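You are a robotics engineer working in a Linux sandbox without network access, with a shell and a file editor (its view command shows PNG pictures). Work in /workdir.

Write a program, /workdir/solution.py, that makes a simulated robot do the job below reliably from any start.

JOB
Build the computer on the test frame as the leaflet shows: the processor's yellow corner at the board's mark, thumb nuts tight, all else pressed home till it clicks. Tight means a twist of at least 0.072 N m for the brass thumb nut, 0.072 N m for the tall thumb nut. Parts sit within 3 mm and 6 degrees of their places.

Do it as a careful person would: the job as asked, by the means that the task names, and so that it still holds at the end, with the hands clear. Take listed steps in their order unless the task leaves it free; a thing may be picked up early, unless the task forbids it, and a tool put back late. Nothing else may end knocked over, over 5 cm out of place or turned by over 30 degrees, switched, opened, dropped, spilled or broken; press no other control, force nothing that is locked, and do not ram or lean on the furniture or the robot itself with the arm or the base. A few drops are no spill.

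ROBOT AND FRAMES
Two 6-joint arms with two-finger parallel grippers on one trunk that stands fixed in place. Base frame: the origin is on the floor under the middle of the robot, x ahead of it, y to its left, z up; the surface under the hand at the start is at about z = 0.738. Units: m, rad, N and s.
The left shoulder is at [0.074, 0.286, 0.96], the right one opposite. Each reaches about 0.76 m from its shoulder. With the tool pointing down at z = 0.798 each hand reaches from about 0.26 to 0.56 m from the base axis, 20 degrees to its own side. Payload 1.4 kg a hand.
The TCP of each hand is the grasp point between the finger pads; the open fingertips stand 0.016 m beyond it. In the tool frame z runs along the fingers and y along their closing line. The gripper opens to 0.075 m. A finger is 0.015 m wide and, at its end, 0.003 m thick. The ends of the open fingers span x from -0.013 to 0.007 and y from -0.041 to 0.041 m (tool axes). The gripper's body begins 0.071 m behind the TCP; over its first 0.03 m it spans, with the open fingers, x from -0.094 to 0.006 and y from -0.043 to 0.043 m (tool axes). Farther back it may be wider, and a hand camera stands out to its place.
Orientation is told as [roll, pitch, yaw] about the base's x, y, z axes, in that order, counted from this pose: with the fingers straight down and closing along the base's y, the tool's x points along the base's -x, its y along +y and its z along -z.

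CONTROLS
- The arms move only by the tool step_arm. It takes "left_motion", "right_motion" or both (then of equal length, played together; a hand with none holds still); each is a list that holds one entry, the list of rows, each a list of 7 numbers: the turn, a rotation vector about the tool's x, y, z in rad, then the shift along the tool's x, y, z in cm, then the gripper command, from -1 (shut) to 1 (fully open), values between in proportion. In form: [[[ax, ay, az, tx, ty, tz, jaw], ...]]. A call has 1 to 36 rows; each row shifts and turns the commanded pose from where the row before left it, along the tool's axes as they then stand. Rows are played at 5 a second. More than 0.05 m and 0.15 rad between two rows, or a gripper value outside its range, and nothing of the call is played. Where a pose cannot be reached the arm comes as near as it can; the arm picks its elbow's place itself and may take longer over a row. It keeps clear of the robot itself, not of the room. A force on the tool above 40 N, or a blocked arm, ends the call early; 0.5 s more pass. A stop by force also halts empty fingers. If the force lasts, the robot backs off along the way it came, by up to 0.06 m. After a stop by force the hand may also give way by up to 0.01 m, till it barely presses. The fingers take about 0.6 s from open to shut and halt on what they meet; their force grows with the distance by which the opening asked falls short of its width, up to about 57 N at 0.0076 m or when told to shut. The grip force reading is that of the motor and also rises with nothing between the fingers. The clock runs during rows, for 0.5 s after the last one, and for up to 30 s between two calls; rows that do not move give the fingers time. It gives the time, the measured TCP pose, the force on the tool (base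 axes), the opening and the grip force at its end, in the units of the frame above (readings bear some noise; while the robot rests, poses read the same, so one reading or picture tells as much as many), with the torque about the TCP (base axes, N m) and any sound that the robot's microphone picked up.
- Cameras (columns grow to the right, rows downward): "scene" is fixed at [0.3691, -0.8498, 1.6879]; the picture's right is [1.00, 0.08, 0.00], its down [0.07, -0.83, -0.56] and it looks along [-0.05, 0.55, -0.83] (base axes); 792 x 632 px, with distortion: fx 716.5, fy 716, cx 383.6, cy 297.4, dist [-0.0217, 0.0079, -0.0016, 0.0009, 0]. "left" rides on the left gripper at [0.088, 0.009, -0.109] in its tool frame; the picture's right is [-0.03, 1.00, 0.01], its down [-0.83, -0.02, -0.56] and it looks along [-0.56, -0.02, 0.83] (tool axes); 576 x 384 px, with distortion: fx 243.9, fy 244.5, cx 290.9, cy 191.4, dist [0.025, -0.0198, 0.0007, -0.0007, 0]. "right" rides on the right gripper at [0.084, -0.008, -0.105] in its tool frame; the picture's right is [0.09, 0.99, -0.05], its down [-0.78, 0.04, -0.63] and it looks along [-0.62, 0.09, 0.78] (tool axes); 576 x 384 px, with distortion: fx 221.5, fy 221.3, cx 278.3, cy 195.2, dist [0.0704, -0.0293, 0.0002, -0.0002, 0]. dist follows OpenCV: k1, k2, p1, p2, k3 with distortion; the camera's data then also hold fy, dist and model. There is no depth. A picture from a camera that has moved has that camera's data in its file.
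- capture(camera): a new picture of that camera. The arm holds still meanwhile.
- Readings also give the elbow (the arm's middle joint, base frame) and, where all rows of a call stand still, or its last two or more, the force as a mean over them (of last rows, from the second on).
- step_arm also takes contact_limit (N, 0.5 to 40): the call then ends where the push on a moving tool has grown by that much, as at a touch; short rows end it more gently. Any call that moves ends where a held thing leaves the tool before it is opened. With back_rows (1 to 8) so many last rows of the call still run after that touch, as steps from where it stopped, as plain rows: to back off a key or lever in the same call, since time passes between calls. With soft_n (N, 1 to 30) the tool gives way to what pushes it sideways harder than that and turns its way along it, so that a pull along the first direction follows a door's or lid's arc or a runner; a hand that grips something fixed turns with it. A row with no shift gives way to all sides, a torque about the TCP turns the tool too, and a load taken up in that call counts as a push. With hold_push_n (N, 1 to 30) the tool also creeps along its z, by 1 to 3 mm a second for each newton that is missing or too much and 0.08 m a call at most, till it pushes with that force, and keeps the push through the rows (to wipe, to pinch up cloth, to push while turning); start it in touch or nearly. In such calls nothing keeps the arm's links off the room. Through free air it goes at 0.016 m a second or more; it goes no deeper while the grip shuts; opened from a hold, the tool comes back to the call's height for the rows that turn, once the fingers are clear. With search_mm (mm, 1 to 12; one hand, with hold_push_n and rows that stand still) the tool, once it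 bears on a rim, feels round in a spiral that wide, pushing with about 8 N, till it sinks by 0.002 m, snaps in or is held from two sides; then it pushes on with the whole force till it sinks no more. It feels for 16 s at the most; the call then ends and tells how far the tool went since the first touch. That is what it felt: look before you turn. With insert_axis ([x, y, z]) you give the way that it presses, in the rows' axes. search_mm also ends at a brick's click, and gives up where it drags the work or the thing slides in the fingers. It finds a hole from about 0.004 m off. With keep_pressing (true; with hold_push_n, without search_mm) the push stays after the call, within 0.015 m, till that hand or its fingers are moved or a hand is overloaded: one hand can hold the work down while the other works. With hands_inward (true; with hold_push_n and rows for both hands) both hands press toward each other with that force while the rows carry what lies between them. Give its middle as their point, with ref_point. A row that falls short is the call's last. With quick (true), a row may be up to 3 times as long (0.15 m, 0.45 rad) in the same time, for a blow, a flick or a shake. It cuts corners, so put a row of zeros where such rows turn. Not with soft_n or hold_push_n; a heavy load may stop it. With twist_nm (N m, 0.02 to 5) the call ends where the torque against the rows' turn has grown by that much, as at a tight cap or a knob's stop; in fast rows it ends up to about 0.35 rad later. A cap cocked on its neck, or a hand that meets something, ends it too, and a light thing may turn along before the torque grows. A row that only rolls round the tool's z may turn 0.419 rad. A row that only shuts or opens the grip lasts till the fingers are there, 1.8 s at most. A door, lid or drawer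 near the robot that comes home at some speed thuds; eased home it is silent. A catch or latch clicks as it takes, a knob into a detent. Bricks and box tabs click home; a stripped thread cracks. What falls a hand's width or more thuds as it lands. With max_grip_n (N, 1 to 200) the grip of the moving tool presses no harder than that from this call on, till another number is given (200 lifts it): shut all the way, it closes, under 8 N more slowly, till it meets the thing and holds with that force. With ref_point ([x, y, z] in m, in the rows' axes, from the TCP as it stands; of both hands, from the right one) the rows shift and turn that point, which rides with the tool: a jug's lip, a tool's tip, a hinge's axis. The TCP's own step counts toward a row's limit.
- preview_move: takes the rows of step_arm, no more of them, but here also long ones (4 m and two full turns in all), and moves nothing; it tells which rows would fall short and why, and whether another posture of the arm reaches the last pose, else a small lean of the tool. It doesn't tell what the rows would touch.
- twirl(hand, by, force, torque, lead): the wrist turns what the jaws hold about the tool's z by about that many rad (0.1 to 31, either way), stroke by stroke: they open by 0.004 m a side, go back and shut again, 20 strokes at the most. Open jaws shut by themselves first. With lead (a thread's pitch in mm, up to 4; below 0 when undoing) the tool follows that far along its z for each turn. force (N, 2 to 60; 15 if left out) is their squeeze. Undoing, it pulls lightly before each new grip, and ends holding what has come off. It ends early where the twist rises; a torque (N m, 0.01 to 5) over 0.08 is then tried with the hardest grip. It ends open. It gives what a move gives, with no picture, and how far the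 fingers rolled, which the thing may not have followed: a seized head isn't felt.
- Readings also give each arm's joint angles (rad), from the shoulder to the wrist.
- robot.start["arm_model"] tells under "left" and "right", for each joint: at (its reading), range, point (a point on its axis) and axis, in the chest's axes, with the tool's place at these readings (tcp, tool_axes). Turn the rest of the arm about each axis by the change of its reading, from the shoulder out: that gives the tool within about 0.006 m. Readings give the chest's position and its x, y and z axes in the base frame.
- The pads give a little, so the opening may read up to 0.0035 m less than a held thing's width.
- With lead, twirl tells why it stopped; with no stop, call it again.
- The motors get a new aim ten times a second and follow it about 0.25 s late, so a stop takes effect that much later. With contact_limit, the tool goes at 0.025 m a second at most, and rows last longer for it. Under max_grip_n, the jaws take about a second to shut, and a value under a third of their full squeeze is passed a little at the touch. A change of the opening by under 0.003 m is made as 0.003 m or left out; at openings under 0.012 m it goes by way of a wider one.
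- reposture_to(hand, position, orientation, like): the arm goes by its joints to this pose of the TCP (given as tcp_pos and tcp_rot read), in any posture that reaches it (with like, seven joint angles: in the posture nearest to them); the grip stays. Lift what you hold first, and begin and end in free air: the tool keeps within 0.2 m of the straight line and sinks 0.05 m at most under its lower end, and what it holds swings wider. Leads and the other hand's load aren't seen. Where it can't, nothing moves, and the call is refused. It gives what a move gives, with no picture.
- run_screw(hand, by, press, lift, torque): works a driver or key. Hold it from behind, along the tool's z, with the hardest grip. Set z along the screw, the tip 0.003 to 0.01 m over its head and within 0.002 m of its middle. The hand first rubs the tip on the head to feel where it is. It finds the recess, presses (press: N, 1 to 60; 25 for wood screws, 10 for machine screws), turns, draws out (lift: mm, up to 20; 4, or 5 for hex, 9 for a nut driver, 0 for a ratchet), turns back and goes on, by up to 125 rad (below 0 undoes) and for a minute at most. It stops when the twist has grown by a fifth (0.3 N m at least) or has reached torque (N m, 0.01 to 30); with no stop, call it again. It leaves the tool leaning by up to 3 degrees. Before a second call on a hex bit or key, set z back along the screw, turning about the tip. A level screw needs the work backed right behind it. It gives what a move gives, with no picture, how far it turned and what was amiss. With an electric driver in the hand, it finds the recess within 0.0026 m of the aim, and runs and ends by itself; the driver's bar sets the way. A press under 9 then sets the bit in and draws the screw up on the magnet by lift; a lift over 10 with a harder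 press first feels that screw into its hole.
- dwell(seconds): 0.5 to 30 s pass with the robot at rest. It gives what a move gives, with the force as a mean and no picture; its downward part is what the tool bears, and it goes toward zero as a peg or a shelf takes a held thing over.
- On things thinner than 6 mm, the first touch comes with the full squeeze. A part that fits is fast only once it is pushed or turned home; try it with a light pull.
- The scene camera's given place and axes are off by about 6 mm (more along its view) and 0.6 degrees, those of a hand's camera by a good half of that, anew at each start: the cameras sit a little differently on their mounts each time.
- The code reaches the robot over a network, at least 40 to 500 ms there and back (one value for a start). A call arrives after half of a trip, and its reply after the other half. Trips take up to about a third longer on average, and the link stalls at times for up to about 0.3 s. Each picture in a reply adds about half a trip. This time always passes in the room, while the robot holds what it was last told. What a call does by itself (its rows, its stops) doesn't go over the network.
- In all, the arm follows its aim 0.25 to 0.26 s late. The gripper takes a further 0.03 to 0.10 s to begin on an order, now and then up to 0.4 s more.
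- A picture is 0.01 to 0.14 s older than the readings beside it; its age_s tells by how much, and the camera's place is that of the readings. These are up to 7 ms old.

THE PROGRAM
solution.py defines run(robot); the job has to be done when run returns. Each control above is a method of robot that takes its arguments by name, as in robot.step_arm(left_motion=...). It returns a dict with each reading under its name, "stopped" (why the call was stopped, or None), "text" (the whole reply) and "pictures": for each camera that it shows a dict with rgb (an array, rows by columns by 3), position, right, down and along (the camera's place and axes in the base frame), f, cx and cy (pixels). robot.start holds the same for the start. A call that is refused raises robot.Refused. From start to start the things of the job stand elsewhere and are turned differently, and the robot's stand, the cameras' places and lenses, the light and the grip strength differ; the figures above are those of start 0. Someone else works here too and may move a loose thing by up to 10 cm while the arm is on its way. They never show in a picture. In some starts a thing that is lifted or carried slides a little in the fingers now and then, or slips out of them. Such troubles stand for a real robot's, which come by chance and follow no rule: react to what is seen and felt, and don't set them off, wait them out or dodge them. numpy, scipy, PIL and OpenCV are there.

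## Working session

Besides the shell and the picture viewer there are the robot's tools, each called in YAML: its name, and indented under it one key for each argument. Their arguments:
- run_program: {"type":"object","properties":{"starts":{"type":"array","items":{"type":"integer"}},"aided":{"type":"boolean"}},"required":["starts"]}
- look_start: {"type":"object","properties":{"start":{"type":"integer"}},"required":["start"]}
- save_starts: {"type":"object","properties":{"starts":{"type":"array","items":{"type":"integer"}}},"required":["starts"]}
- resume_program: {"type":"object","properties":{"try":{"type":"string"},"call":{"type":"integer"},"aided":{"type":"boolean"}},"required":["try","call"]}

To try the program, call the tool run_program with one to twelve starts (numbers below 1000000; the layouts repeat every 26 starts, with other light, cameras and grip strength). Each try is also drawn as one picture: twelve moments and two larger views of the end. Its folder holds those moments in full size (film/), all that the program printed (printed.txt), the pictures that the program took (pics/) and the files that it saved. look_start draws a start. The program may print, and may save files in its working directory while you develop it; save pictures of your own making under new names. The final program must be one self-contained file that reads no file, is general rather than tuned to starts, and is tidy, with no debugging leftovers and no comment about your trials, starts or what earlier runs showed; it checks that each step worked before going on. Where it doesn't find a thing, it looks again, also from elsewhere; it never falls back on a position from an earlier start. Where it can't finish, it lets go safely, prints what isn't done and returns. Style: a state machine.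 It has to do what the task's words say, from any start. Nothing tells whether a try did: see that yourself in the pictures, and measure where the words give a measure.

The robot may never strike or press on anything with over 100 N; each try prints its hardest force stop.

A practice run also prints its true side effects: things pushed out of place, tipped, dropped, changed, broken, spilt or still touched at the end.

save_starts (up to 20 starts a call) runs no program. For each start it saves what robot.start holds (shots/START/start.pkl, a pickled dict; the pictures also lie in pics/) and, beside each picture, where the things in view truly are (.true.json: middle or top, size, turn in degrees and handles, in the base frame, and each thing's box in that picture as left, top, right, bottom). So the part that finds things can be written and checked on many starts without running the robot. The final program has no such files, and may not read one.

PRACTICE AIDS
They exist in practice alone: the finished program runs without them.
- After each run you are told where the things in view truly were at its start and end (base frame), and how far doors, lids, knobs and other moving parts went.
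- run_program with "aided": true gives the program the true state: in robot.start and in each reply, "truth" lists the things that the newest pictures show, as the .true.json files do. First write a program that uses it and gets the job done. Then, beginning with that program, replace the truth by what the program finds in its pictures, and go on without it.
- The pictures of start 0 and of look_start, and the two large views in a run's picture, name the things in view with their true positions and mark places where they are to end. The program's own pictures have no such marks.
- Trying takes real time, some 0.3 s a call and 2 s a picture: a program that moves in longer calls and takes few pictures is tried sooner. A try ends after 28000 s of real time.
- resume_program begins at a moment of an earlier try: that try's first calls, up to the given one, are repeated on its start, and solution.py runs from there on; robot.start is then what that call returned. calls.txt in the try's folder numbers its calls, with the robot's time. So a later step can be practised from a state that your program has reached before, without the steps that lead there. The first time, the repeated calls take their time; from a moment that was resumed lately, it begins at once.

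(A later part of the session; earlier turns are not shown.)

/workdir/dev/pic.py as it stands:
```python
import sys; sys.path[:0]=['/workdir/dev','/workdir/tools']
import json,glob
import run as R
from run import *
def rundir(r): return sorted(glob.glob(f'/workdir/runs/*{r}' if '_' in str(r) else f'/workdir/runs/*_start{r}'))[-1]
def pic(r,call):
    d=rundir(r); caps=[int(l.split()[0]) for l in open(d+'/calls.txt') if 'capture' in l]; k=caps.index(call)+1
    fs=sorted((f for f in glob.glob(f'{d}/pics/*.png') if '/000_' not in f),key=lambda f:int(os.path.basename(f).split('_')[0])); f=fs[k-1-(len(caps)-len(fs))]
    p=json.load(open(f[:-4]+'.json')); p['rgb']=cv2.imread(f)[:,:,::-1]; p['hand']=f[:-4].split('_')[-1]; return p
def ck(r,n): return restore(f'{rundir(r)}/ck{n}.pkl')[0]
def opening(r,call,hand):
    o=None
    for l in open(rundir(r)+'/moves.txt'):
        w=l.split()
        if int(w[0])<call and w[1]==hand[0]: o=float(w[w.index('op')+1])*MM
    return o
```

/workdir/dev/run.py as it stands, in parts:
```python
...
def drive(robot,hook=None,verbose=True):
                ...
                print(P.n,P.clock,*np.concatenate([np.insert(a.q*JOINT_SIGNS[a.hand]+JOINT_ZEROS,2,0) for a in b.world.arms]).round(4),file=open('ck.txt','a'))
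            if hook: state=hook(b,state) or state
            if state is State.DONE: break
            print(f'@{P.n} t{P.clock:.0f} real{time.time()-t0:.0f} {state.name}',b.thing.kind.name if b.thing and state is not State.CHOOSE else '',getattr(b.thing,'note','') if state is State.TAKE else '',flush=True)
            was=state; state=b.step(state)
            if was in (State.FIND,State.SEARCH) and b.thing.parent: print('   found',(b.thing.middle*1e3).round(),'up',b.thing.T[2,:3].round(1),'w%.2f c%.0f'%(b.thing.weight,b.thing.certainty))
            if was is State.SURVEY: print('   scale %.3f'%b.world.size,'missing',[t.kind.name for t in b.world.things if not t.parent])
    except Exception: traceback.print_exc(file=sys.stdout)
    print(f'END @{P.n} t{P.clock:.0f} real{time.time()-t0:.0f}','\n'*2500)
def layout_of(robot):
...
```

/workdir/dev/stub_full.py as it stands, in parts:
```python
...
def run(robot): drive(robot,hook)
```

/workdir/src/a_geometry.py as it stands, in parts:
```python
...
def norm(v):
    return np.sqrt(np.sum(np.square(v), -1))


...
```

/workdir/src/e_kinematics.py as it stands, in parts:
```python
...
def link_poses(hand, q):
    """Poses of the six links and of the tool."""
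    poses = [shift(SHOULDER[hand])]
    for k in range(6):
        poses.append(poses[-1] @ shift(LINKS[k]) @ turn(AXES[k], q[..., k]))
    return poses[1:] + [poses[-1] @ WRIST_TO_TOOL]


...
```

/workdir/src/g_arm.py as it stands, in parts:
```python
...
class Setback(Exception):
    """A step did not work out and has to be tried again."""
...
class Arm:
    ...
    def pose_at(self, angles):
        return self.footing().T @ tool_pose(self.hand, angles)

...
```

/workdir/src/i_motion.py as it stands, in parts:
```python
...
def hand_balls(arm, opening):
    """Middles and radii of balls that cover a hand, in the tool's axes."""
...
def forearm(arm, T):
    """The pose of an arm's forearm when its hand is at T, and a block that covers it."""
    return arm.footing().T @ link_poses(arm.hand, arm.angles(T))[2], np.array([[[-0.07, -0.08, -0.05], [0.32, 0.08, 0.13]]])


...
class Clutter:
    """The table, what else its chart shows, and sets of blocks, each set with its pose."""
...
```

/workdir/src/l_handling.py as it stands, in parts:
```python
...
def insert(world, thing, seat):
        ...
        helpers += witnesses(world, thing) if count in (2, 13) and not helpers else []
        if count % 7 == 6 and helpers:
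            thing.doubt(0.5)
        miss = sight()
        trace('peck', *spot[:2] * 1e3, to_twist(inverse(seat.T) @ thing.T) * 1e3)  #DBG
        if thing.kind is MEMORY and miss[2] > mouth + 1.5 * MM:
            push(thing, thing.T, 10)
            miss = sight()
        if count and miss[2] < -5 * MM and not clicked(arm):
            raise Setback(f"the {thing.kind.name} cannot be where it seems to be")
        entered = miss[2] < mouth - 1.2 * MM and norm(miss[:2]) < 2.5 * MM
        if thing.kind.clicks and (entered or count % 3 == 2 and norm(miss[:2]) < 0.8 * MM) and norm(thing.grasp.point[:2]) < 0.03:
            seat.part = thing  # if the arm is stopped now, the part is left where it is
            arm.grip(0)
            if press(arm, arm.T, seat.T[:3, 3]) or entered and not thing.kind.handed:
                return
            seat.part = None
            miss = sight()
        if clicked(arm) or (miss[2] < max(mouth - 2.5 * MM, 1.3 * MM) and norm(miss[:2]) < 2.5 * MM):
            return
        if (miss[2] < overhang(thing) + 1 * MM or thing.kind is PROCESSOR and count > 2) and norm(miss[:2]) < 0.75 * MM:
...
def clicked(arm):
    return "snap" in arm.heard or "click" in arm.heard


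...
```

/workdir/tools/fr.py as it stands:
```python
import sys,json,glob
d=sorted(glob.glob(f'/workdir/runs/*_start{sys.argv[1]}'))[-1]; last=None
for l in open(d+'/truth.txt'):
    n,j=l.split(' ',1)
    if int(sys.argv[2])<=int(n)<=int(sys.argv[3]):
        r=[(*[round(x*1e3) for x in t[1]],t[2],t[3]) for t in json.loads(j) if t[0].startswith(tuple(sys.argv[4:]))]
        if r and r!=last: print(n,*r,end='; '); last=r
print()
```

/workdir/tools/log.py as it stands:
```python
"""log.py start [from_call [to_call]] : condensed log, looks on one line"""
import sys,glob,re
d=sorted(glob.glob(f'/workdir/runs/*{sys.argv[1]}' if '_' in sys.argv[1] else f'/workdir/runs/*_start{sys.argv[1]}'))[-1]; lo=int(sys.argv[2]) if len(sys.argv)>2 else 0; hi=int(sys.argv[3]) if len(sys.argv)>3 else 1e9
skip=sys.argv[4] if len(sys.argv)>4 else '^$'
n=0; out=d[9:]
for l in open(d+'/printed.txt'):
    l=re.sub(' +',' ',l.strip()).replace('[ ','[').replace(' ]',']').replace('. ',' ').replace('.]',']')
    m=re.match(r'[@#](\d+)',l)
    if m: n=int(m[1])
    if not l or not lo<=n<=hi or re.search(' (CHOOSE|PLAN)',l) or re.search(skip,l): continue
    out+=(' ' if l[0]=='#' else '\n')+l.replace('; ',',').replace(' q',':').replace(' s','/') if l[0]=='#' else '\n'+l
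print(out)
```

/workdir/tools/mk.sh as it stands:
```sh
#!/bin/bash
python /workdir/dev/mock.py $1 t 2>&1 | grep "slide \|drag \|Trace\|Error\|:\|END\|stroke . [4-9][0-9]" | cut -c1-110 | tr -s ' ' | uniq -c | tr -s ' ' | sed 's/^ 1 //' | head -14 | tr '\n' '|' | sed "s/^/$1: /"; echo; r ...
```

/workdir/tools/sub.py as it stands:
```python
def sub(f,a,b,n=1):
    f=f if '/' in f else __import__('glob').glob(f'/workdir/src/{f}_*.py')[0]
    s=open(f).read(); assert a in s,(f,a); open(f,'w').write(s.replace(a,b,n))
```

```bash
cd /workdir && python tools/log.py 451 1530 1640 | cut -c1-200 | head -40; python tools/fr.py 451 1500 1960 "fan guard" "cooling fan" | cut -c1-1500
```

```text
runs/069_start451
@1536 t2275 real3281 CHECK cooling fan
@1536 t2275 real3281 TAKE fan guard 2.3 R40[0,0,7]= #1538 r/lott -,fan g:78/13 #1543 r fan g:75/6 #1547 r fan g:72/3 #1550 r fan g:70/2 #1552 r fan g:65/1
held [-0.6 0.2 -1.9] cinf
@1552 t2294 real3292 INSERT fan guard #1554 r mainb:52/2,heat:51/3,cooli:72/5,test -,fan g:62/3 #1556 r mainb:60/6,heat:52/3,cooli:71/2,test:59/1,fan g:65/4 #1559 r mainb:58/6,heat:51/3,cooli:74/2,tes
peck 0.0 0.0 [4.5 1.3 -2.5 -0.1 -0.1 5.2] #1562 r mainb:58/1,heat:54/3,cooli:72/2,test:61/0,fan g:69/7
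peck 0.0 0.0 [0.9 -0.9 2.3 0.3 0.9 5.1]
witness 3.2 #1567 l mainb:55/1,heat:53/9,cooli:63/5,test:63/6,fan g NO:38/1 #1568 r mainb:57/1,heat:53/2,cooli:71/1,test:61/0,fan g:70/5
peck 0.0 -0.0 [0.6 -3.9 -1.4 0.2 0.3 5.3]
press 9.0 [0.7 0.2 -0.2] [1.7, 1.8, 9.0]
press 15.0 [0.4 0.1 -0.5] [1.6, 1.8, 15.1]
press 20.0 [0.6 0.5 -0.7] [-0.3, 0.2, 17.0]
press 24.0 [-1.5 1.2 -2.8] [0.9, 0.3, 22.4]
press 27.0 [-2 0.3 -8.2] [2.5, 1.9, 26.7] #1579 r mainb:58/25,heat:53/7,cooli:72/1,test:58/0,fan g:69/4 #1582 r mainb:57/14,heat:55/2,cooli:72/0,test:60/1,fan g:68/6
peck 0.0 0.0 [-15.8 -9.6 -8.2 -1.1 0.4 5] #1585 r mainb:58/4,heat:54/6,cooli:73/0,test:61/0,fan g:71/5
peck 0.0 -0.0 [9 0.6 2.9 -0.4 0.4 5.6] #1588 r mainb:58/10,heat:51/3,cooli:72/0,test:60/0,fan g:70/5
peck 0.0 -0.0 [0.5 2.5 1.1 0.4 -0.5 5.3]
press 9.0 [0.1 1.2 0.3] [4.0, 1.1, 7.9]
press 15.0 [-0.8 1.2 -1] [0.7, 0.0, 15.2]
press 20.0 [-2.6 1.8 -3.1] [-0.2, -0.6, 20.0]
press 24.0 [-2.4 2.1 -3.2] [0.1, 0.1, 21.3]
press 27.0 [-3.2 1.4 -8.6] [0.1, -0.3, 26.3] #1600 r mainb:57/12,heat:52/2,cooli:71/2,test:63/0,fan g:70/5 #1603 r mainb:59/9,heat:55/2,cooli:73/0,test:62/0,fan g:69/7
peck -0.2 0.4 [20.3 7.6 2.4 1 0.5 6] #1606 r mainb:59/3,heat:55/6,cooli:74/0,test:60/1,fan g:67/4
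peck -0.5 -0.6 [23 4.7 0.5 0.7 0.1 6] #1609 r mainb:59/4,heat:54/2,cooli:72/0,test:64/0,fan g:69/6
peck 1.3 0.2 [18.8 10 -1.3 0.2 -0.6 4.6]
press 9.0 [0.6 0.2 0.4] [-1.0, -0.6, 8.5]
press 15.0 [-0.6 1.3 -0.5] [-1.0, -0.3, 15.8]
press 20.0 [-1.7 1.1 -2] [0.3, -0.2, 18.8]
press 24.0 [-1.7 1.6 -2.3] [3.4, 1.3, 23.1]
press 27.0 [-3.1 1.4 -8.1] [1.8, 0.5, 26.0] #1621 r mainb:56/14,heat:53/5,cooli:70/1,test:63/0,fan g:70/3 #1624 r mainb:57/22,heat:52/2,cooli:72/1,test:62/1,fan g:68/9
peck -1.5 0.4 [0.8 -1.5 4.4 -3.6 1 6] #1627 r mainb:58/2,heat:53/6,cooli:74/1,test:57/0,fan g:70/4
peck 0.0 -0.0 [-13.4 -13 -3.3 1.3 0.2 6] #1630 r mainb:57/5,heat:51/2,cooli:70/0,test:60/0,fan g:69/4
peck 0.6 1.0 [-2.6 -7.3 5.9 -0.7 2.6 5.7] #1633 r mainb:58/3,heat:53/2,cooli:72/1,test:59/0,fan g:68/4
peck -1.8 -0.6 [-9.9 -18.1 -3.3 -0.2 -0.9 5.4]
witness 2.1 #1638 l mainb:53/1,heat:49/5,cooli:69/3,test:63/4,fan g:57/4 #1639 r mainb:60/1,heat:54/3,cooli:74/0,test:58/0,fan g:69/5
peck 2.2 -0.3 [10.4 4.3 11.5 1.2 0.6 5.8]
1501 (387, -192, 740, -31.0, 0) (690, -408, 738, 77.0, 0); 1515 (387, -192, 741, -31.0, 0) (690, -408, 738, 77.0, 0); 1517 (386, -192, 769, -31.0, 0) (690, -408, 738, 77.0, 0); 1519 (539, -32, 822, -93.0, 1) (690, -408, 738, 77.0, 0); 1521 (534, -34, 812, -93.0, 0) (690, -408, 738, 77.0, 0); 1525 (534, -33, 805, -93.0, 0) (690, -408, 738, 77.0, 0); 1538 (535, -33, 803, -92.0, 0) (690, -408, 738, 77.0, 0); 1550 (535, -33, 803, -92.0, 0) (690, -407, 739, 77.0, 0); 1552 (535, -33, 803, -92.0, 0) (690, -407, 768, 77.0, 0); 1554 (535, -33, 803, -92.0, 0) (534, -35, 833, 88.0, 1); 1556 (535, -33, 803, -92.0, 0) (534, -33, 821, 88.0, 1); 1559 (535, -33, 803, -92.0, 0) (535, -33, 815, 88.0, 1); 1562 (535, -33, 803, -92.0, 0) (535, -32, 815, 88.0, 0); 1579 (535, -33, 803, -92.0, 0) (535, -32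, 815, 88.0, 1); 1582 (535, -33, 803, -92.0, 0) (534, -32, 815, 87.0, 1); 1585 (535, -33, 803, -92.0, 0) (535, -32, 816, 88.0, 1); 1588 (535, -33, 803, -92.0, 0) (535, -33, 815, 88.0, 1); 1603 (535, -33, 803, -92.0, 0) (536, -32, 816, 88.0, 2); 1606 (535, -33, 803, -92.0, 0) (536, -33, 816, 88.0, 2); 1609 (535, -33, 803, -92.0, 0) (535, -33, 815, 88.0, 1); 1621 (535, -33, 803, -92.0, 0) (535, -33, 814, 88.0, 2); 1624 (535, -33, 803, -92.0, 0) (532, -32, 816, 88.0, 0); 1627 (535, -33, 803, -92.0, 0) (536, -32, 816, 88.0, 1); 1630 (535, -33, 803, -92.0, 0) (535, -30, 816, 88.0, 0); 1633 (535, -33, 803, -92.0, 0) (535, -34, 815, 88.0, 1); 1638 (535, -33, 803, -92.0, 0) (536, -32, 816, 88.0, 1); 1642 (
```

```bash
cd /workdir && python - <<'E'
import re,glob
for f in sorted(glob.glob('/workdir/runs/06[5-79]_*/printed.txt')):
    on=False; out=[]
    for l in open(f):
        if l.startswith('@'):
            on='fan guard' in l
            if on: w=l.split(); out.append(w[3]+' '+' '.join(w[7:]))
        elif on:
            w=l.replace('[',' ').replace(']',' ').split()
            if not w: continue
            if w[0]=='held': out.append('h'+w[3])
            if w[0]=='peck': out.append('%.1f/%s'%((float(w[6])**2+float(w[7])**2)**.5,w[8]))
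            if w[0]=='press' and w[1]=='9.0': out.append('P')
            if 'snap' in l: out.append('SNAP')
            if w[0]=='sits': out.append('s'+w[6])
    print(f[-15:-12],' '.join(out)[:700])
E
sed -n '/^def guard_solids/,/^$/p;/^def fan_solids/,/^$/p;/^def pinch/,/^$/p' src/c_parts.py; grep -n "^END\|VERY_TIP, " src/c_parts.py | head -3
```

```text
364 PLAN  TAKE R5[0,0,8]= h-0.4 INSERT  0.2/0.6 P SNAP CHECK 
389 PLAN  TAKE L45[0,0,8]= h2.8 INSERT  11.0/2.5 4.2/5.2 2.4/5.2 0.4/1.6 P CHECK  s1.4 PRESS  P SNAP CHECK 
391 PLAN  TAKE R45[0,0,8]= h-0.3 INSERT  0.4/1.6 P SNAP CHECK 
397 PLAN  TAKE L45[0,0,8]= h-0.7 INSERT  0.6/1.2 P SNAP CHECK 
398 PLAN  TAKE R50[0,0,8]= h-0.1 INSERT  2.6/5.4 3.5/5.3 2.3/6. 2.8/5.5 2.8/5.1 0.9/1.6 P SNAP CHECK 
399 PLAN  TAKE R45[0,0,8]= h2.4 INSERT  RECOVER  FIND  SURVEY  FIND 
400 PLAN  TAKE L50[0,0,8]= h2.4 INSERT  0.2/1.8 P SNAP CHECK 
402 PLAN  TAKE R45[0,0,8]= h-0.8 INSERT  0.3/1.5 P SNAP CHECK 
403 PLAN  TAKE R45[-12,0,8]_L25[0,0,8]= h0.8 SET_DOWN  PLAN  TAKE L25[0,0,8]= h1.4 INSERT  1.0/1.2 P SNAP CHECK 
405 
406 PLAN  TAKE R40[0,0,8]= h-0. INSERT  0.4/1.8 P SNAP CHECK 
407 PLAN  TAKE L25[0,0,8]= h1.3 INSERT  RECOVER  FIND  PLAN  TAKE L40[0,0,8]= h-0.4 INSERT  0.7/1.6 P SNAP CHECK 
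417 PLAN  TAKE R45[0,0,7]= h-0.2 RECOVER  SEARCH  PLAN  TAKE R45[12,0,7]= h-0.1 INSERT  0.5/2.2 P CHECK  s1.4 PRESS  P SNAP CHECK 
421 
422 PLAN  TAKE R20[0,0,7]= h0.1 RECOVER  SEARCH  PLAN  TAKE R30[0,0,7]= h-0.7 INSERT  1.4/3.3 P CHECK  s1.7 PRESS  P SNAP CHECK 
424 PLAN  TAKE R45[0,0,7]= h0. RECOVER  SEARCH  PLAN  TAKE R165[0,0,6]=L35[0,0,7]= h0.7 HAND_OVER  PLAN  INSERT  1.5/-0.7 P CHECK  s-2.6 s-2.9 PRESS  P CHECK  s-1.8 PRESS  P CHECK  s-2.4 PRESS  P CHECK  s-2.1 PLAN  TAKE L35[0,0,7]= PLAN  TAKE L40[0,0,7]= h-0.2 INSERT  5.1/-1.6 3.6/-1.9 1.4/-1.9 P CHECK  s-2.9 s-2.5 PRESS  P CHECK  s-2.2 PRESS  P CHECK  s-2. PRESS  P CHECK  s-1.6 s-1.2 s-2.5 RECOVER  SEARCH  PLAN  TAKE R-120[0,0,6]=L35[0,0,7]= h-2.1 HAND_OVER  PLAN  INSERT  0.5/3.9 P CHECK  s1.5 PRESS  P SNAP CHECK 
426 
427 PLAN  TAKE R10[0,0,7]= h-1.3 RECOVER  SEARCH  PLAN  TAKE R10[0,0,7]= h4.1 INSERT  0.3/-2.5 P CHECK  s-2.5 PRESS  P CHECK  s-3.4 PRESS  P CHECK  s-3.2 PRESS  P CHECK  s-3.5 PLAN  TAKE R10[0,0,7]= h0.5 INSERT  1.9/10.1 1.1/10.1 1.4/10.2 0.7/10.7 0.7/14.7 1.2/15. 1.2/15. 1.4/14.9 1.5/15.1 1.4/15. 1.6/15. 1.7/15. 1.7/14.9 2.7/14.6 1.8/14.9 1.2/13.7 1.2/13.3 0.2/12. P 0.7/15.2 1.0/15.3 1.1/15.3 3.0/15.2 1.7/15.3 1.8/15.4 1.3/15.1 1.2/15.1 1.9/15.1 1.8/15.1 RECOVER  PLAN  INSERT  5.3/8. 1.5/0.6 P CHECK  s1.3 s-1.5 s-1.4 RECOVER  SEARCH  PLAN  TAKE R15[0,0,7]= h-2.5 INSERT  2.6/-0.2 2.7/0.1 1.4/0.9 P CHECK  s0.2 PRESS  P RECOVER  CHECK  s-1. s-1. s-1. RECOVER  SEARCH  PLAN  TAKE R-120[0,0,6]=L35[0,
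389 PLAN  TAKE L45[0,0,7]= h0.3 INSERT  0.5/3.1 P CHECK  s1.9 PRESS  P SNAP CHECK 
416 PLAN  TAKE R0[0,0,7]= h0.9 INSERT  0.4/1. P SNAP CHECK 
418 PLAN  TAKE L30[0,0,7]= h0.7 INSERT  1.4/5.2 2.5/5.4 0.5/1.9 P CHECK  s1.7 PRESS  P SNAP CHECK 
419 PLAN  TAKE R35[0,0,7]= h0.5 INSERT  0.6/2. P CHECK  s1.6 PRESS  P SNAP CHECK 
423 PLAN  TAKE L45[0,0,7]= h-1.8 INSERT  0.8/4.2 1.3/4.8 0.2/4.2 P 0.6/3.6 P CHECK  s1.2 PRESS  P SNAP CHECK 
426 PLAN  TAKE L50[0,0,7]= h0.5 INSERT  0.4/2.4 P CHECK  s1.7 PRESS  P SNAP CHECK 
428 PLAN  TAKE R45[0,0,7]= h-1.1 INSERT  0.5/3.6 P CHECK  s1. PRESS  P SNAP CHECK 
429 PLAN  TAKE R45[-12,0,7]_L25[0,0,7]= h-0.7 SET_DOWN  PLAN  TAKE L25[0,0,7]= h-1.2 INSERT  2.6/4.9 1.6/4.8 0.8/3.6 P CHECK  s1.5 PRESS  P SNAP CHECK 
432 PLAN  TAKE R40[0,0,7]= h-0.9 INSERT  1.5/5.2 2.5/5.2 3.7/5.2 0.4/3.8 1.4/4.6 1.4/4.6 0.7/3.9 1.2/3.9 2.9/5.1 0.4/3.8 0.7/3.9 3.3/4.9 0.8/3.6 P CHECK  s2.4 PRESS  P SNAP CHECK 
433 PLAN  TAKE L25[0,0,7]= h1.5 INSERT  1.4/5.1 2.6/5. 2.5/5. 2.6/4.9 1.1/5.1 1.4/4.9 2.4/4.7 2.2/5. 1.7/4.6 1.7/4.7 0.4/1.3 P SNAP CHECK 
435 PLAN  TAKE R45[0,0,7]= h2. INSERT  0.0/1.5 P SNAP CHECK 
438 PLAN  TAKE R30[0,0,7]_L25[0,0,7]= RECOVER  SEARCH  PLAN  TAKE R15[0,0,7]_L25[0,0,7]= h-0. SET_DOWN  PLAN  TAKE L25[0,0,7]= h0.2 INSERT  1.5/4.4 0.4/2.4 P CHECK  s1.6 PRESS  P SNAP CHECK 
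444 PLAN  TAKE L35[-12,0,7]= h0.5 INSERT  2.4/5.2 2.1/5.2 0.1/1.7 P CHECK  s1.8 PRESS  P SNAP CHECK 
445 PLAN  TAKE R30[-12,0,7]= h-0.2 INSERT  0.6/3.7 P CHECK  s1.7 PRESS  P SNAP CHECK 
446 
451 PLAN  TAKE R40[0,0,7]= h-1.9 INSERT  0.1/5.2 0.9/5.1 0.4/5.3 P 1.2/5. 0.6/5.6 0.6/5.3 P 1.1/6. 0.7/6. 0.6/4.6 P 3.7/6. 1.3/6. 2.7/5.7 0.9/5.4 1.3/5.8 2.0/5.9 1.1/5.1 2.4/5.8 3.3/6.5 3.3/5.5 3.2/6.3 3.5/6. 3.6/5.9 4.7/6.1 3.0/6.1 3.9/5.7 1.8/5.6 4.1/5.6 2.8/6.2 RECOVER  PLAN  INSERT  0.8/5.1 1.7/5.1 1.2/5.8 0.1/5.4 0.3/5.3 2.2/5.9 1.5/6. 1.0/5.6 1.7/5.9 2.7/5.9 2.2/5.9 1.3/5.2 1.4/5.8 3.9/6.4 2.5/5.8 0.9/5.8 2.2/6. 5.3/5.9 3.2/6.1 2.2/6.5 1.0/5.1 3.2/6. 3.0/5.7 0.5/5.9 P 3.3/6.1 2.2/6.1 5.0/6. 3.3/6.6 RECOVER  PLAN  SET_DOWN  PLAN  TAKE R30[0,0,7]= h-0.9 INSERT  1.3/4.4 1.5/4.4 1.4/4.7 0.8/4.5 1.1/4.6 0.8/4.5 P 1.9/6.4 2.4/5.6 2.3/6.3 0.8/3.8 P CHECK  s2.7 PRESS  P SNAP CHECK 
454 PLAN  TAKE R40[-12,0,7]= h0.4 INSERT  0.3/1.9 P CHECK  s1.1 PRESS  P SNAP CHECK 
456 PLAN  TAKE R45[-12,0,7]= h-0.5 INSERT  1.4/4.8 0.0/3.5 P CHECK  s1.5 PRESS  P SNAP CHECK 
460 PLAN  TAKE R40[0,0,7]= h0.3 INSERT  2.5/4.9 1.4/5. 0.3/2.6 P CHECK  s1.6 PRESS  P SNAP CHECK 
461 PLAN  TAKE R35[0,0,7]= h0.6 INSERT  1.7/5.7 2.6/5.9 1.9/5.1 3.6/5.4 0.8/2.8 P RECOVER  CHECK  s1.7 PRESS  P SNAP CHECK 
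462 
464 PLAN  TAKE R30[0,0,7]_L-5[0,0,7]= h1. SET_DOWN  PLAN  TAKE L-5[0,0,7]= h-1.5 INSERT  0.2/2.8 P CHECK  s0.9 PRESS  P SNAP CHECK 
467 PLAN  TAKE L45[0,0,7]= h0.1 INSERT  0.2/2.9 P CHECK  s1.4 PRESS  P SNAP CHECK 
475 
def fan_solids():
    return [box(30, 30, (0, 15), "black"), rod(0, 0, 25, through(0, 15), "blades", 16), rod(0, 0, 11, film(15, 2), "orange")]

def guard_solids():
    layer = functools.partial(through, 8.6, 10)
    solids = [box(26.5, 26.5, layer(1), "shade"), box(1, 26.5, layer(10), "white"), box(26.5, 1, layer(10), "white")]
    for rim in ((-30, -26.5), (26.5, 30)):
        solids += [box(rim, 30, (5.4, 10), "white"), box(26.5, rim, (5.4, 10), "white")]
    for k, radius in enumerate((26, 20, 13.5, 7)):
        solids += [rod(0, 0, radius + 1, layer(2 * k + 2), "white", 20), rod(0, 0, radius - 1, layer(2 * k + 3), "shade", 20)]
    for a, b in CORNERS:
        solids += [box((20.5 * a, 26.5 * a), (20.5 * b, 26.5 * b), layer(10), "white"),
                   rod(25 * a, 25 * b, (0.9, 1.5), (0, 5.4), "white", 6)]
    return solids

def pinch(points, closings, width, depth, leans=range(-60, 61, 10), cost=0.0, lying=0):
    """Grasps from either side. A lean above zero lowers the camera; the first point is the best."""
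    return [Grasp(point, closing @ side, width, depth, lean * DEG, cost + norm(np.subtract(point, points[0])) / 25, lying)
            for point in points for closing in closings for side in yaws(2) for lean in leans]

160:DEEP, MIDWAY, TIP, VERY_TIP, END = 4, 10, 12, 14, 16
205:                 + pinch([(0, 0, 2.4)], ALONG_X + ALONG_Y, 40, VERY_TIP, cost=1.5)
224:              + [grasp for x in (-48, 48) for grasp in pinch([(x, 0, 15.7)], ACROSS_Z, 31.5, VERY_TIP, ALL_ROUND, 3, 1)]
```

```bash
cd /workdir && python - <<'E'
import sys; sys.path[:0]=['tools']
from sub import sub
sub('l','thing.kind is PROCESSOR and count > 2','thing.kind in (PROCESSOR, GUARD) and count > 2')
E
for r in 444 460; do grep -h "out of reach" runs/069_start$r/printed.txt | grep '!!' | cut -c1-330;  for n in $(grep -h "out of reach" runs/069_start$r/printed.txt | grep '!!' | awk '{print $2}'); do grep -B2 "^$n " runs/069_start$r/moves.txt | cut -c1-130; grep "^ *$n " runs/069_start$r/calls.txt | cut -c1-200; done; done; grep -n "LOWEST\b.*=" src/e_kinematics.py; sed -n '/^def joints_for/,/^def /p' src/e_kinematics.py
```

```text
   !! 540 ['right hand out of reach, approached as far as the arm can: row 4 (row 4: the arm would meet the other arm; short by 0.012 m and 0.0 rad)']
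   !! 543 ['right hand out of reach, approached as far as the arm can: row 1 (row 1: the arm would meet the other arm; short by 0.02 m and 0.035 rad)']
   !! 999 ['right hand out of reach, approached as far as the arm can: row 2 (row 2: the arm would meet the other arm; short by 0.003 m and 0.0 rad)']
   !! 1002 ['right hand out of reach, approached as far as the arm can: row 1 (row 1: the arm would meet the other arm; short by 0.024 m and 0.035 rad)']
538 r q 621 835 47 -1424 -786 -747 | lag -1 -2 -2 0 5 3 | bias -1 -2 -2 -3 1 0 | op 11.4 F 1.7 1.9 -1.0
539 r q 621 837 52 -1428 -785 -747 | lag -1 -3 -8 4 5 3 | bias -1 -2 -2 -3 1 0 | op 22.4 F 0.2 1.0 -0.6
540 r q 630 804 70 -1409 -792 -754 | lag 26 -77 5 85 -19 -35 | bias -1 -2 -2 -3 1 0 | op 22.4 F 0.7 -0.1 -2.4
540 893.7 s step_arm
541 l q -313 836 -457 -654 -744 -1161 | lag -2 11 15 -17 -10 -3 | bias 3 -7 10 -11 -3 0 | op 22.4 F 0.2 0.4 2.3
542 r q 630 804 70 -1409 -792 -754 | lag 0 0 0 0 0 0 | bias -1 -2 -2 -3 1 0 | op 22.4 F 3.2 1.9 -2.8
543 r q 630 804 70 -1409 -792 -754 | lag -8 -93 -39 103 6 7 | bias -1 -2 -2 -3 1 0 | op 22.4 F 3.1 1.0 -1.8
543 896.1 s step_arm
996 r q 835 1203 -623 -1109 -967 -804 | lag -2 20 7 7 11 2 | bias -1 -3 -5 -3 -5 -1 | op 38.7 F 2.1 2.8 -0.3
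997 r q 835 1204 -618 -1114 -967 -803 | lag -1 45 11 22 38 1 | bias -1 -3 -5 -3 -5 -1 | op 38.7 F -5.7 -6.9 5.9
999 r q 834 1201 -617 -1119 -970 -803 | lag 0 -40 -15 26 -9 3 | bias -1 -3 -5 -3 -5 -1 | op 38.7 F 4.2 5.0 -3.3
999 1588.9 s step_arm
1000 l q -150 793 -639 -221 -506 -1410 | lag -1 19 -5 -2 -16 -5 | bias 0 2 -14 12 -1 5 | op 22.4 F 0.9 -0.6 1.9
1001 r q 834 1201 -616 -1119 -970 -805 | lag 0 0 0 0 0 1 | bias -1 -3 -5 -3 -5 -1 | op 38.7 F 2.9 3.7 -2.6
1002 r q 834 1201 -616 -1119 -970 -805 | lag -6 -88 -34 84 6 6 | bias -1 -3 -5 -3 -5 -1 | op 38.7 F 2.9 3.8 -2.9
1002 1591.3 s step_arm
   !! 824 ['left hand out of reach, approached as far as the arm can: row 1 (row 1: the arm would meet the other arm; short by 0.031 m and 0.07 rad)']
   !! 827 ['left hand out of reach, approached as far as the arm can: row 1 (row 1: the arm would meet the other arm; short by 0.021 m and 0.017 rad)']
   !! 832 ['right hand out of reach, approached as far as the arm can: row 28 (row 28: the arm would meet the other arm; short by 0.014 m and 0.052 rad)']
820 r q -953 -24 238 -267 -51 -80 | lag -8 -13 9 9 -8 -11 | bias -1 -1 -2 2 2 1 | op 60.2 F 0.2 -0.2 0.6
821 r q 366 1002 -540 -604 823 1752 | lag 7 14 -7 -6 9 6 | bias -1 -1 -2 2 2 1 | op 60.2 F -2.2 -1.0 1.4
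824 l q -580 805 25 -1177 583 956 | lag 1 22 12 2 -1 -2 | bias 2 -4 -7 3 -1 -4 | op 21.4 F 1.9 -3.0 4.2
824 1446.4 s step_arm
825 r q 366 1002 -540 -604 823 1751 | lag 7 14 -7 -6 10 6 | bias 0 -2 -1 2 2 0 | op 60.2 F -2.8 -0.8 1.6
826 l q -580 805 25 -1177 583 956 | lag 0 0 0 0 0 0 | bias 2 -4 -7 3 -1 -4 | op 21.4 F 1.7 -2.6 4.1
827 l q -580 805 25 -1177 583 956 | lag 3 -90 -49 115 -1 -1 | bias 2 -4 -7 3 -1 -4 | op 21.4 F 1.5 -1.8 2.6
827 1449.3 s step_arm
830 l q -580 805 25 -1177 583 956 | lag 0 0 0 0 0 0 | bias 2 -4 -7 3 -1 -4 | op 21.4 F 1.2 -1.5 2.8
831 l q -580 805 24 -1178 583 956 | lag 1 1 0 1 0 0 | bias 2 -4 -7 3 -1 -4 | op 21.4 F -0.8 0.9 -0.7
832 r q 353 978 -513 -597 801 1723 | lag 22 37 -29 -16 32 33 | bias 0 0 -2 1 1 -1 | op 60.2 F -0.3 -0.8 0.9
832 1465.5 s step_arm
12:LOWEST = np.array([-2.58, -1.536, -1.536, -3.107, -1.536, -2.059])
def joints_for(hand, T):
    """Joint angles for tool pose(s), and the room (rad) left to the nearest limit."""
    wrist = T @ inverse(WRIST_TO_TOOL)
    x, y, z = np.moveaxis(wrist[..., :3, 3] - SHOULDER[hand], -1, 0)
    swing = np.arctan2(y, x)
    M = turn(2, -swing) @ wrist
    pitch = np.arctan2(M[..., 0, 2], M[..., 2, 2])
    out, up = np.hypot(x, y) - 0.02 + 0.074 * np.sin(pitch), z + 0.074 * np.cos(pitch)
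    upper, fore = 0.264, np.hypot(0.245, 0.06)
    cosine = (out ** 2 + up ** 2 - upper ** 2 - fore ** 2) / (2 * upper * fore)
    bend = np.arccos(np.clip(cosine, -1, 1))
    lift = np.arctan2(out, up) - np.arctan2(fore * np.sin(bend), upper + fore * np.cos(bend))
    elbow = bend - np.arctan2(0.245, 0.06)
    q = np.stack([swing, lift, elbow, pitch - lift - elbow, np.arcsin(np.clip(-M[..., 1, 2], -1, 1)),
                  np.arctan2(M[..., 1, 0], M[..., 1, 1])], -1)
    return q, np.minimum(np.minimum(q - LOWEST, HIGHEST - q).min(-1), 0.65 * (0.989 - cosine))


def jacobian(hand, q):
```

```bash
cd /workdir && cat > /tmp/meet.py <<'E'
import sys; sys.path[:0]=['/workdir/dev']
from pic import *
import re
w=ck('069_start444',520).world
def qs(d,n):
    q={}
    for l in open(d+'/moves.txt'):
        m=l.split()
        if int(m[0])<=n: q[m[1]]=np.array(m[3:9],float)/1e3
    return q['l'],q['r']
def chain(a,q):
    P=np.array([SHOULDER[a.hand],*[T[:3,3] for T in link_poses(a.hand,q)]]); return P
def gaps(q):
    T=[a.pose_at(x+a.offsets.value) for a,x in zip(w.arms,q)]; o=[]
    for k in (0,1):
        b=hand_balls(w.arms[k],.03)
        o+=[Clutter(-np.inf,[(T[1-k],HAND_BLOCKS)]).gap(T[k],b,.3),Clutter(-np.inf,[forearm(w.arms[1-k],T[1-k])]).gap(T[k],b,.3)]
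    A,B=[np.linspace(c[:-1],c[1:],10).reshape(-1,3) for c in (chain(a,x) for a,x in zip(w.arms,q))]
    return (np.array([*o,norm(A[:,None]-B).min()])*1e3).round()
ok=[]
for d in sorted(glob.glob('/workdir/runs/06[5-79]_*')):
    L=open(d+'/printed.txt').read()
    for m in re.finditer(r'!! (\d+) .*meet the other arm',L): print(d[-3:],m[1],gaps(qs(d,int(m[1]))))
    for m in re.finditer(r'witness .*\n\s+#(\d+)',L): ok.append(gaps(qs(d,int(m[1]))))
print(len(ok),np.percentile(ok,[2,10,25,50],axis=0))
E
python /tmp/meet.py
```

```text
421 1501 [ 46.  77.  35.  99. 141.]
421 1504 [ 46.  77.  35.  99. 141.]
421 1507 [ 46.  77.  34.  99. 141.]
421 1510 [ 46.  77.  34.  99. 141.]
426 71 [ 55. 100.  62. -26. 129.]
426 73 [ 55. 100.  62. -26. 129.]
426 90 [ 56.  99.  61. -26. 129.]
444 540 [ 45.  39.  35.  99. 133.]
444 543 [ 45.  39.  35.  99. 133.]
444 999 [ 45.  28.  30. 123. 128.]
444 1002 [ 45.  29.  30. 124. 128.]
460 824 [ 15.  70.  26.  25. 115.]
460 827 [ 15.  70.  26.  25. 115.]
460 832 [ 24.  77.  32.  25. 124.]
290 [[ 15.    17.12   5.78  15.78  88.56]
 [ 25.9   30.9   18.9   30.9   99.9 ]
 [ 37.25  55.25  29.    55.25 117.  ]
 [ 49.   111.    47.   109.   137.  ]]
```

```bash
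cd /workdir && python tools/log.py 467 1590 1660 | cut -c1-170 | head -24; python tools/fr.py 467 1590 1900 "memory module" | cut -c1-1300
```

```text
runs/069_start467 #1590 l/lott:74/7,memor:69/3 #1595 l/lott:74/2,memor:67/4 #1602 l memor:73/5
loose 75.6 -0.4 0.0
loose 75.7 2.5 2.8 #1607 l memor:68/132
held [-1.3 3.6 -4.3] c445
@1607 t2465 real3299 INSERT memory module
witness 3.1 #1611 r mainb:57/1,test:51/6,memor:46/10 #1612 l mainb:51/9,test:51/0,memor:63/14 #1615 l mainb:58/4,test:46/5,memor:63/9 #1620 l mainb:58/60,test:49/10,memor
peck 0.0 0.0 [-13.2 -17.3 2.8 2.9 1.2 22.3] #1625 l mainb:59/27,test:46/2,memor:63/8 #1628 l mainb:59/15,test:47/2,memor:61/12
peck 0.0 0.0 [-15.3 -24.1 2.8 3.6 1.2 22.1] #1630 l mainb:59/10,test:48/3,memor:62/11
witness 3.1 #1638 r mainb NO:29/19,test:60/2,memor:46/51 #1639 l mainb:59/7,test:46/2,memor:60/30
peck 0.0 -0.0 [-2.5 -18.7 6.3 5.1 1.1 22.2] #1641 r mainb NO:29/10,test:59/0,memor:51/45 #1642 l mainb:59/14,test:47/4,memor:58/18 #1645 r mainb NO:29/8,test:57/0,memor:4
peck 0.0 0.0 [11.1 -6.6 6.5 4.9 1.1 22.3] #1648 r mainb NO:30/7,test:55/0,memor:46/19 #1649 l mainb:59/19,test:49/4,memor:62/7 #1652 r mainb NO:29/7,test:57/0,memor:46/41
peck 0.0 -0.0 [0.1 -4.5 5.5 4.6 0.9 22.5] #1655 r mainb NO:29/6,test:57/0,memor:47/19 #1656 l mainb:60/11,test:50/5,memor:61/4
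1590 (559, 235, 791, 1.0, 0) (553, 13, 768, -78.0, 0); 1602 (559, 235, 791, 1.0, 0) (550, 12, 768, -78.0, 1); 1605 (559, 235, 791, 1.0, 0) (548, 19, 771, -77.0, 3); 1607 (559, 235, 791, 1.0, 0) (544, 21, 792, -77.0, 4); 1611 (559, 235, 791, 1.0, 0) (552, 214, 857, 1.0, 3); 1615 (559, 235, 791, 1.0, 0) (560, 212, 813, 1.0, 2); 1620 (559, 235, 791, 1.0, 0) (560, 213, 813, 1.0, 2); 1623 (559, 235, 791, 1.0, 0) (561, 213, 812, 1.0, 2); 1638 (559, 234, 791, 1.0, 0) (562, 213, 812, 1.0, 2); 1645 (559, 234, 791, 1.0, 0) (563, 212, 812, 1.0, 1); 1652 (559, 234, 791, 1.0, 0) (564, 212, 812, 1.0, 1); 1663 (559, 234, 791, 1.0, 0) (565, 212, 812, 1.0, 1); 1667 (559, 234, 791, 1.0, 0) (566, 212, 812, 1.0, 1); 1685 (559, 234, 791, 1.0, 0) (566, 209, 807, 2.0, 5); 1689 (559, 234, 791, 1.0, 0) (566, 209, 807, 2.0, 6); 1697 (559, 234, 791, 1.0, 0) (566, 210, 807, 2.0, 5); 1720 (559, 234, 791, 1.0, 0) (566, 209, 807, 2.0, 6); 1732 (559, 234, 791, 1.0, 0) (566, 209, 807, 1.0, 5); 1744 (559, 234, 791, 1.0, 0) (566, 210, 807, 1.0, 6); 1777 (559, 234, 791, 1.0, 0) (566, 210, 807, 1.0, 5); 1788 (559, 234, 791, 1.0, 0) (566, 209, 807, 1.0, 6); 1821 (559, 234, 791, 1.0, 0) (566, 210, 807, 1.0, 5); 1832 (559, 234, 791, 1.0, 0) (566, 209, 807, 1.0, 5); 1854 (559, 234, 791, 1.0, 0) (566, 211, 807, 2.0, 6); 
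```

```bash
cd /workdir && sed -n '/^def board_solids/,/^$/p;/^def memory_solids/,/^$/p' src/c_parts.py; cat > tools/pk.py <<'E'
import re,glob,sys
for f in sorted(glob.glob(f'/workdir/runs/{sys.argv[1]}_*/printed.txt')):
    on=False; out=[]
    for l in open(f):
        if l.startswith('@'):
            on=sys.argv[2] in l
            if on and l.split()[3] not in ('PLAN','CHECK','FIND'): out.append('|'+l.split()[3][:4]+(l.split()[-1][-14:] if 'TAKE' in l else ''))
        elif on:
            w=l.replace('[',' ').replace(']',' ').split()
            if not w: continue
            if w[0]=='peck': out.append('%.1f/%.0f'%((float(w[6])**2+float(w[7])**2)**.5,float(w[8])))
            if w[0]=='press' and w[1]=='9.0': out.append('P')
            if 'snap' in l: out.append('!')
    print(f[-15:-12],' '.join(out)[:int(sys.argv[3]) if len(sys.argv)>3 else 400])
E
python tools/pk.py '06[79]' memory 330
```

```text
def board_solids():
    solids = [box(85, 85, (0, 1.6), "green"),
              box(44.8, (63.5, 85), (1.6, 31.2), "mirror"), box(44.8, (63.5, 85), film(31.2), "steel"),
              box(about(-5, 23.4), about(12, 23.4), (1.6, 4.5), "white"),
              box(about(-5, 17), about(12, 17), film(4.5), "gold"),
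              prism([(-37, -20), (-28, -20), (-37, -11)], film(1.6), "yellow"),
              box(about(68.5, 2.8), about(16, 15), (1.6, 6.3), "white"),
              box(about(-73, 3.7), about(2, 23.2), (1.6, 8.4), "white"),
              box(about(-73, 1), about(2, 20.5), film(8.4), "black"),
              box(7.8, about(-78, 4), (1.6, 13.3), "mirror"), box(7.8, about(-78, 4), film(13.3), "steel"),
              box(6.3, about(-78, 2.5), film(13.3, 2), "mirror")]
    solids += [box(68.3, about(y, 3.8), (1.6, 8.3), "black") for y in (-36, -60)]
    solids += [rod(-4.3 + 10.55 * k, 52.1, 2.6, (1.6, 7.5), "steel", 8) for k in range(-3, 4)]
    for x, y in POSTS:
        solids += [rod(x, y, 4, (1.6, 12.5), "black"), rod(x, y, 1.5, (12.5, 24.5), "steel", 6)]
    for a, b in CORNERS:
        solids += [box((-5 + a * 13.1, -5 + a * 23.4), (12 + b * 20.6, 12 + b * 23.4), (4.5, 7.1), "white"),
                   box((-5 + a * 20.6, -5 + a * 23.4), (12 + b * 13.1, 12 + b * 20.6), (4.5, 7.1), "white")]
    return solids

def memory_solids():
    return [box(66.7, 0.6, (0, 29.6), "green"), box(64, 3.45, (7, 31.5), "red"),
            box((-65, 7), 0.62, (0.3, 3.5), "gold"), box((10, 65), 0.62, (0.3, 3.5), "gold"),
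            box((-58, -19.5), (-3.47, -3.45), (10, 26.5), "white")]

389 |TAKEL25[-45,0,25]= |RECO |SEAR |TAKEL35[-45,0,25]= |INSE 0.4/3 |PRES P ! |DRAG |TAKE]=L25[0,0,25]= |HAND |RECO |TAKE]=L20[0,0,23]= |HAND |INSE 0.5/3 P !
416 |TAKER5[0,0,25]= |INSE 0.6/4 P ! |TAKER40[0,0,23]= |INSE 1.5/3 P !
418 |TAKER40[25,0,23]= |INSE 0.7/6 1.8/7 3.4/7 2.1/7 0.7/6 0.2/6 P ! |TAKE]=R30[0,0,23]= |HAND |HAND |INSE 0.5/2 P !
419 |TAKE=L35[45,0,25]= |HAND |INSE 0.9/2 |PRES P ! |TAKE=L40[25,0,23]= |HAND |INSE 0.5/5 0.6/6 0.9/6 1.8/7 0.6/2 P !
423 |TAKEL40[25,0,23]= |INSE 0.5/3 P ! |TAKE]=L20[0,0,23]= |HAND |HAND |HAND |INSE 4.0/5 0.3/2 P !
426 |TAKE9]=L5[0,0,25]= |HAND |HAND |INSE 0.4/5 0.7/5 1.2/2 P ! |TAKE9]=L0[0,0,23]= |HAND |HAND |INSE 0.3/2 P !
428 |TAKEL35[-45,0,25]= |HAND |HAND |HAND |INSE 0.5/3 0.9/3 |PRES P ! |TAKE9]=R0[0,0,23]= |HAND |HAND |INSE 0.2/2 P !
429 |TAKEL-40[25,0,23]= |HAND |INSE 2.3/7 0.6/2 P ! |TAKEL-35[45,0,25]= |HAND |INSE 0.8/2 |PRES P !
432 |TAKER40[25,0,23]= |INSE 0.8/3 P ! |TAKER40[0,0,23]= |INSE 0.3/2 P !
433 |TAKEL35[-45,0,25]= |HAND |INSE 0.7/6 1.2/3 |PRES P ! |TAKER30[0,0,23]= |INSE 1.6/2 P !
435 |TAKER-30[25,0,23]= |INSE 4.6/-0 0.3/1 P ! |TAKE]=R40[0,0,23]= |TAKE]=R40[0,0,23]= |HAND |HAND |INSE 1.2/3 P !
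438 |TAKE9]=L5[0,0,25]= |HAND |HAND |HAND |INSE 0.8/4 P 0.9/1 P ! |TAKER40[25,0,23]= |INSE 0.8/3 P !
444 |TAKER40[25,0,23]= |INSE 0.4/3 P ! |TAKE]=R40[0,0,23]= |HAND |HAND |INSE 0.3/2 P !
445 |TAKE=L35[45,0,25]= |HAND |INSE 0.1/2 |PRES P ! |TAKE]=L40[0,0,23]= |HAND |INSE 1.8/3 P |RECO |SEAR |TAKEL25[0,0,25]= |INSE 0.7/2 P !
446 
451 |TAKER40[25,0,23]= |INSE 1.4/3 P ! |TAKE]=L40[0,0,23]= |HAND |INSE 0.7/2 P !
454 |TAKE=R25[45,0,25]= |HAND |HAND |INSE 0.8/2 |PRES P ! |TAKE]=R30[0,0,23]= |HAND |HAND |INSE 3.9/6 0.9/2 P !
456 |TAKE9]=L5[0,0,25]= |HAND |HAND |HAND |INSE 0.5/3 P ! |TAKER40[0,0,23]= |INSE 0.5/3 P !
460 |TAKER40[25,0,23]= |INSE 0.6/2 P ! |TAKER40[0,0,23]= |INSE 0.5/3 P !
461 |TAKER40[25,0,23]= |INSE 0.7/2 P ! |TAKE]=R20[0,0,23]= |TAKE]=R20[0,0,23]= |HAND |HAND |INSE 1.5/5 1.2/7 2.0/4 P !
462 
464 |TAKER40[25,0,23]= |INSE 1.1/2 P ! |TAKE]=L40[0,0,23]= |HAND |INSE 0.8/5 0.7/6 0.6/6 ! P
467 |TAKE9]=L5[0,0,25]= |HAND |HAND |HAND |HAND |INSE 0.9/3 |PRES P ! |TAKEL40[0,0,23]= |INSE 3.1/22 3.8/22 5.2/22 5.0/22 4.7/22 5.8/19 5.8/22 8.8/17 9.8/17 8.7/15 7.8/17 8.4/17 9.2/17 6.9/18 8.4/18 8.0/18 7.8/20 7.4/19 7.1/18 10.3/16 6.9/18 7.0/18 8.7/15 7.1/18 6.7/19 7.9/17 |RECO |HAND |HAND |INSE 0.1/2 P !
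475 
```

```bash
cd /workdir && python - <<'E'
import sys; sys.path[:0]=['tools']
from sub import sub
sub('l','''        if count and miss[2] < -5 * MM and not clicked(arm):
            raise Setback(f"the {thing.kind.name} cannot be where it seems to be")
''','''        if count and miss[2] < -5 * MM and not clicked(arm):
            raise Setback(f"the {thing.kind.name} cannot be where it seems to be")
        if count > 3 and miss[2] > mouth + 0.01:
            raise Setback(f"something keeps the {thing.kind.name} far above its seat")
''')
sub('/workdir/dev/run.py','''    print(f'END @{P.n} t{P.clock:.0f} real{time.time()-t0:.0f}',''','''    print(f'END @{P.n} t{P.clock:.0f} real{time.time()-t0:.0f} MB{__import__("resource").getrusage(0).ru_maxrss//1024}',''')
E
(tools/mk.sh 4 & tools/mk.sh 12; wait)
```

```text
4: slide L 50.0 21.5 [-19.9 -29.4 -17. ] 5.5 2.2 0.9|slide L 50.0 21.5 [39.8 -9.8 14.5] 21.9 8.5 0.9|slide L 30.0 21.5 [ 29.8 -52.4 19.1] 8.5 3.9 1.0|slide L 40.0 21.5 [-49.8 59.1 -70.7] inf 0.0 2.1|END @2196 t4236 real59 MB316 |
12: slide L 60.0 21.5 [ -9.9 -0. -34. ] 6.0 3.6 2.0|drag [-73.7 -13.7] 14.0 10.5 40.0 182.6|drag [-67.6 -32.6] 17.0 10.5 40.0 24.0|END @2313 t4242 real71 MB313 |
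```

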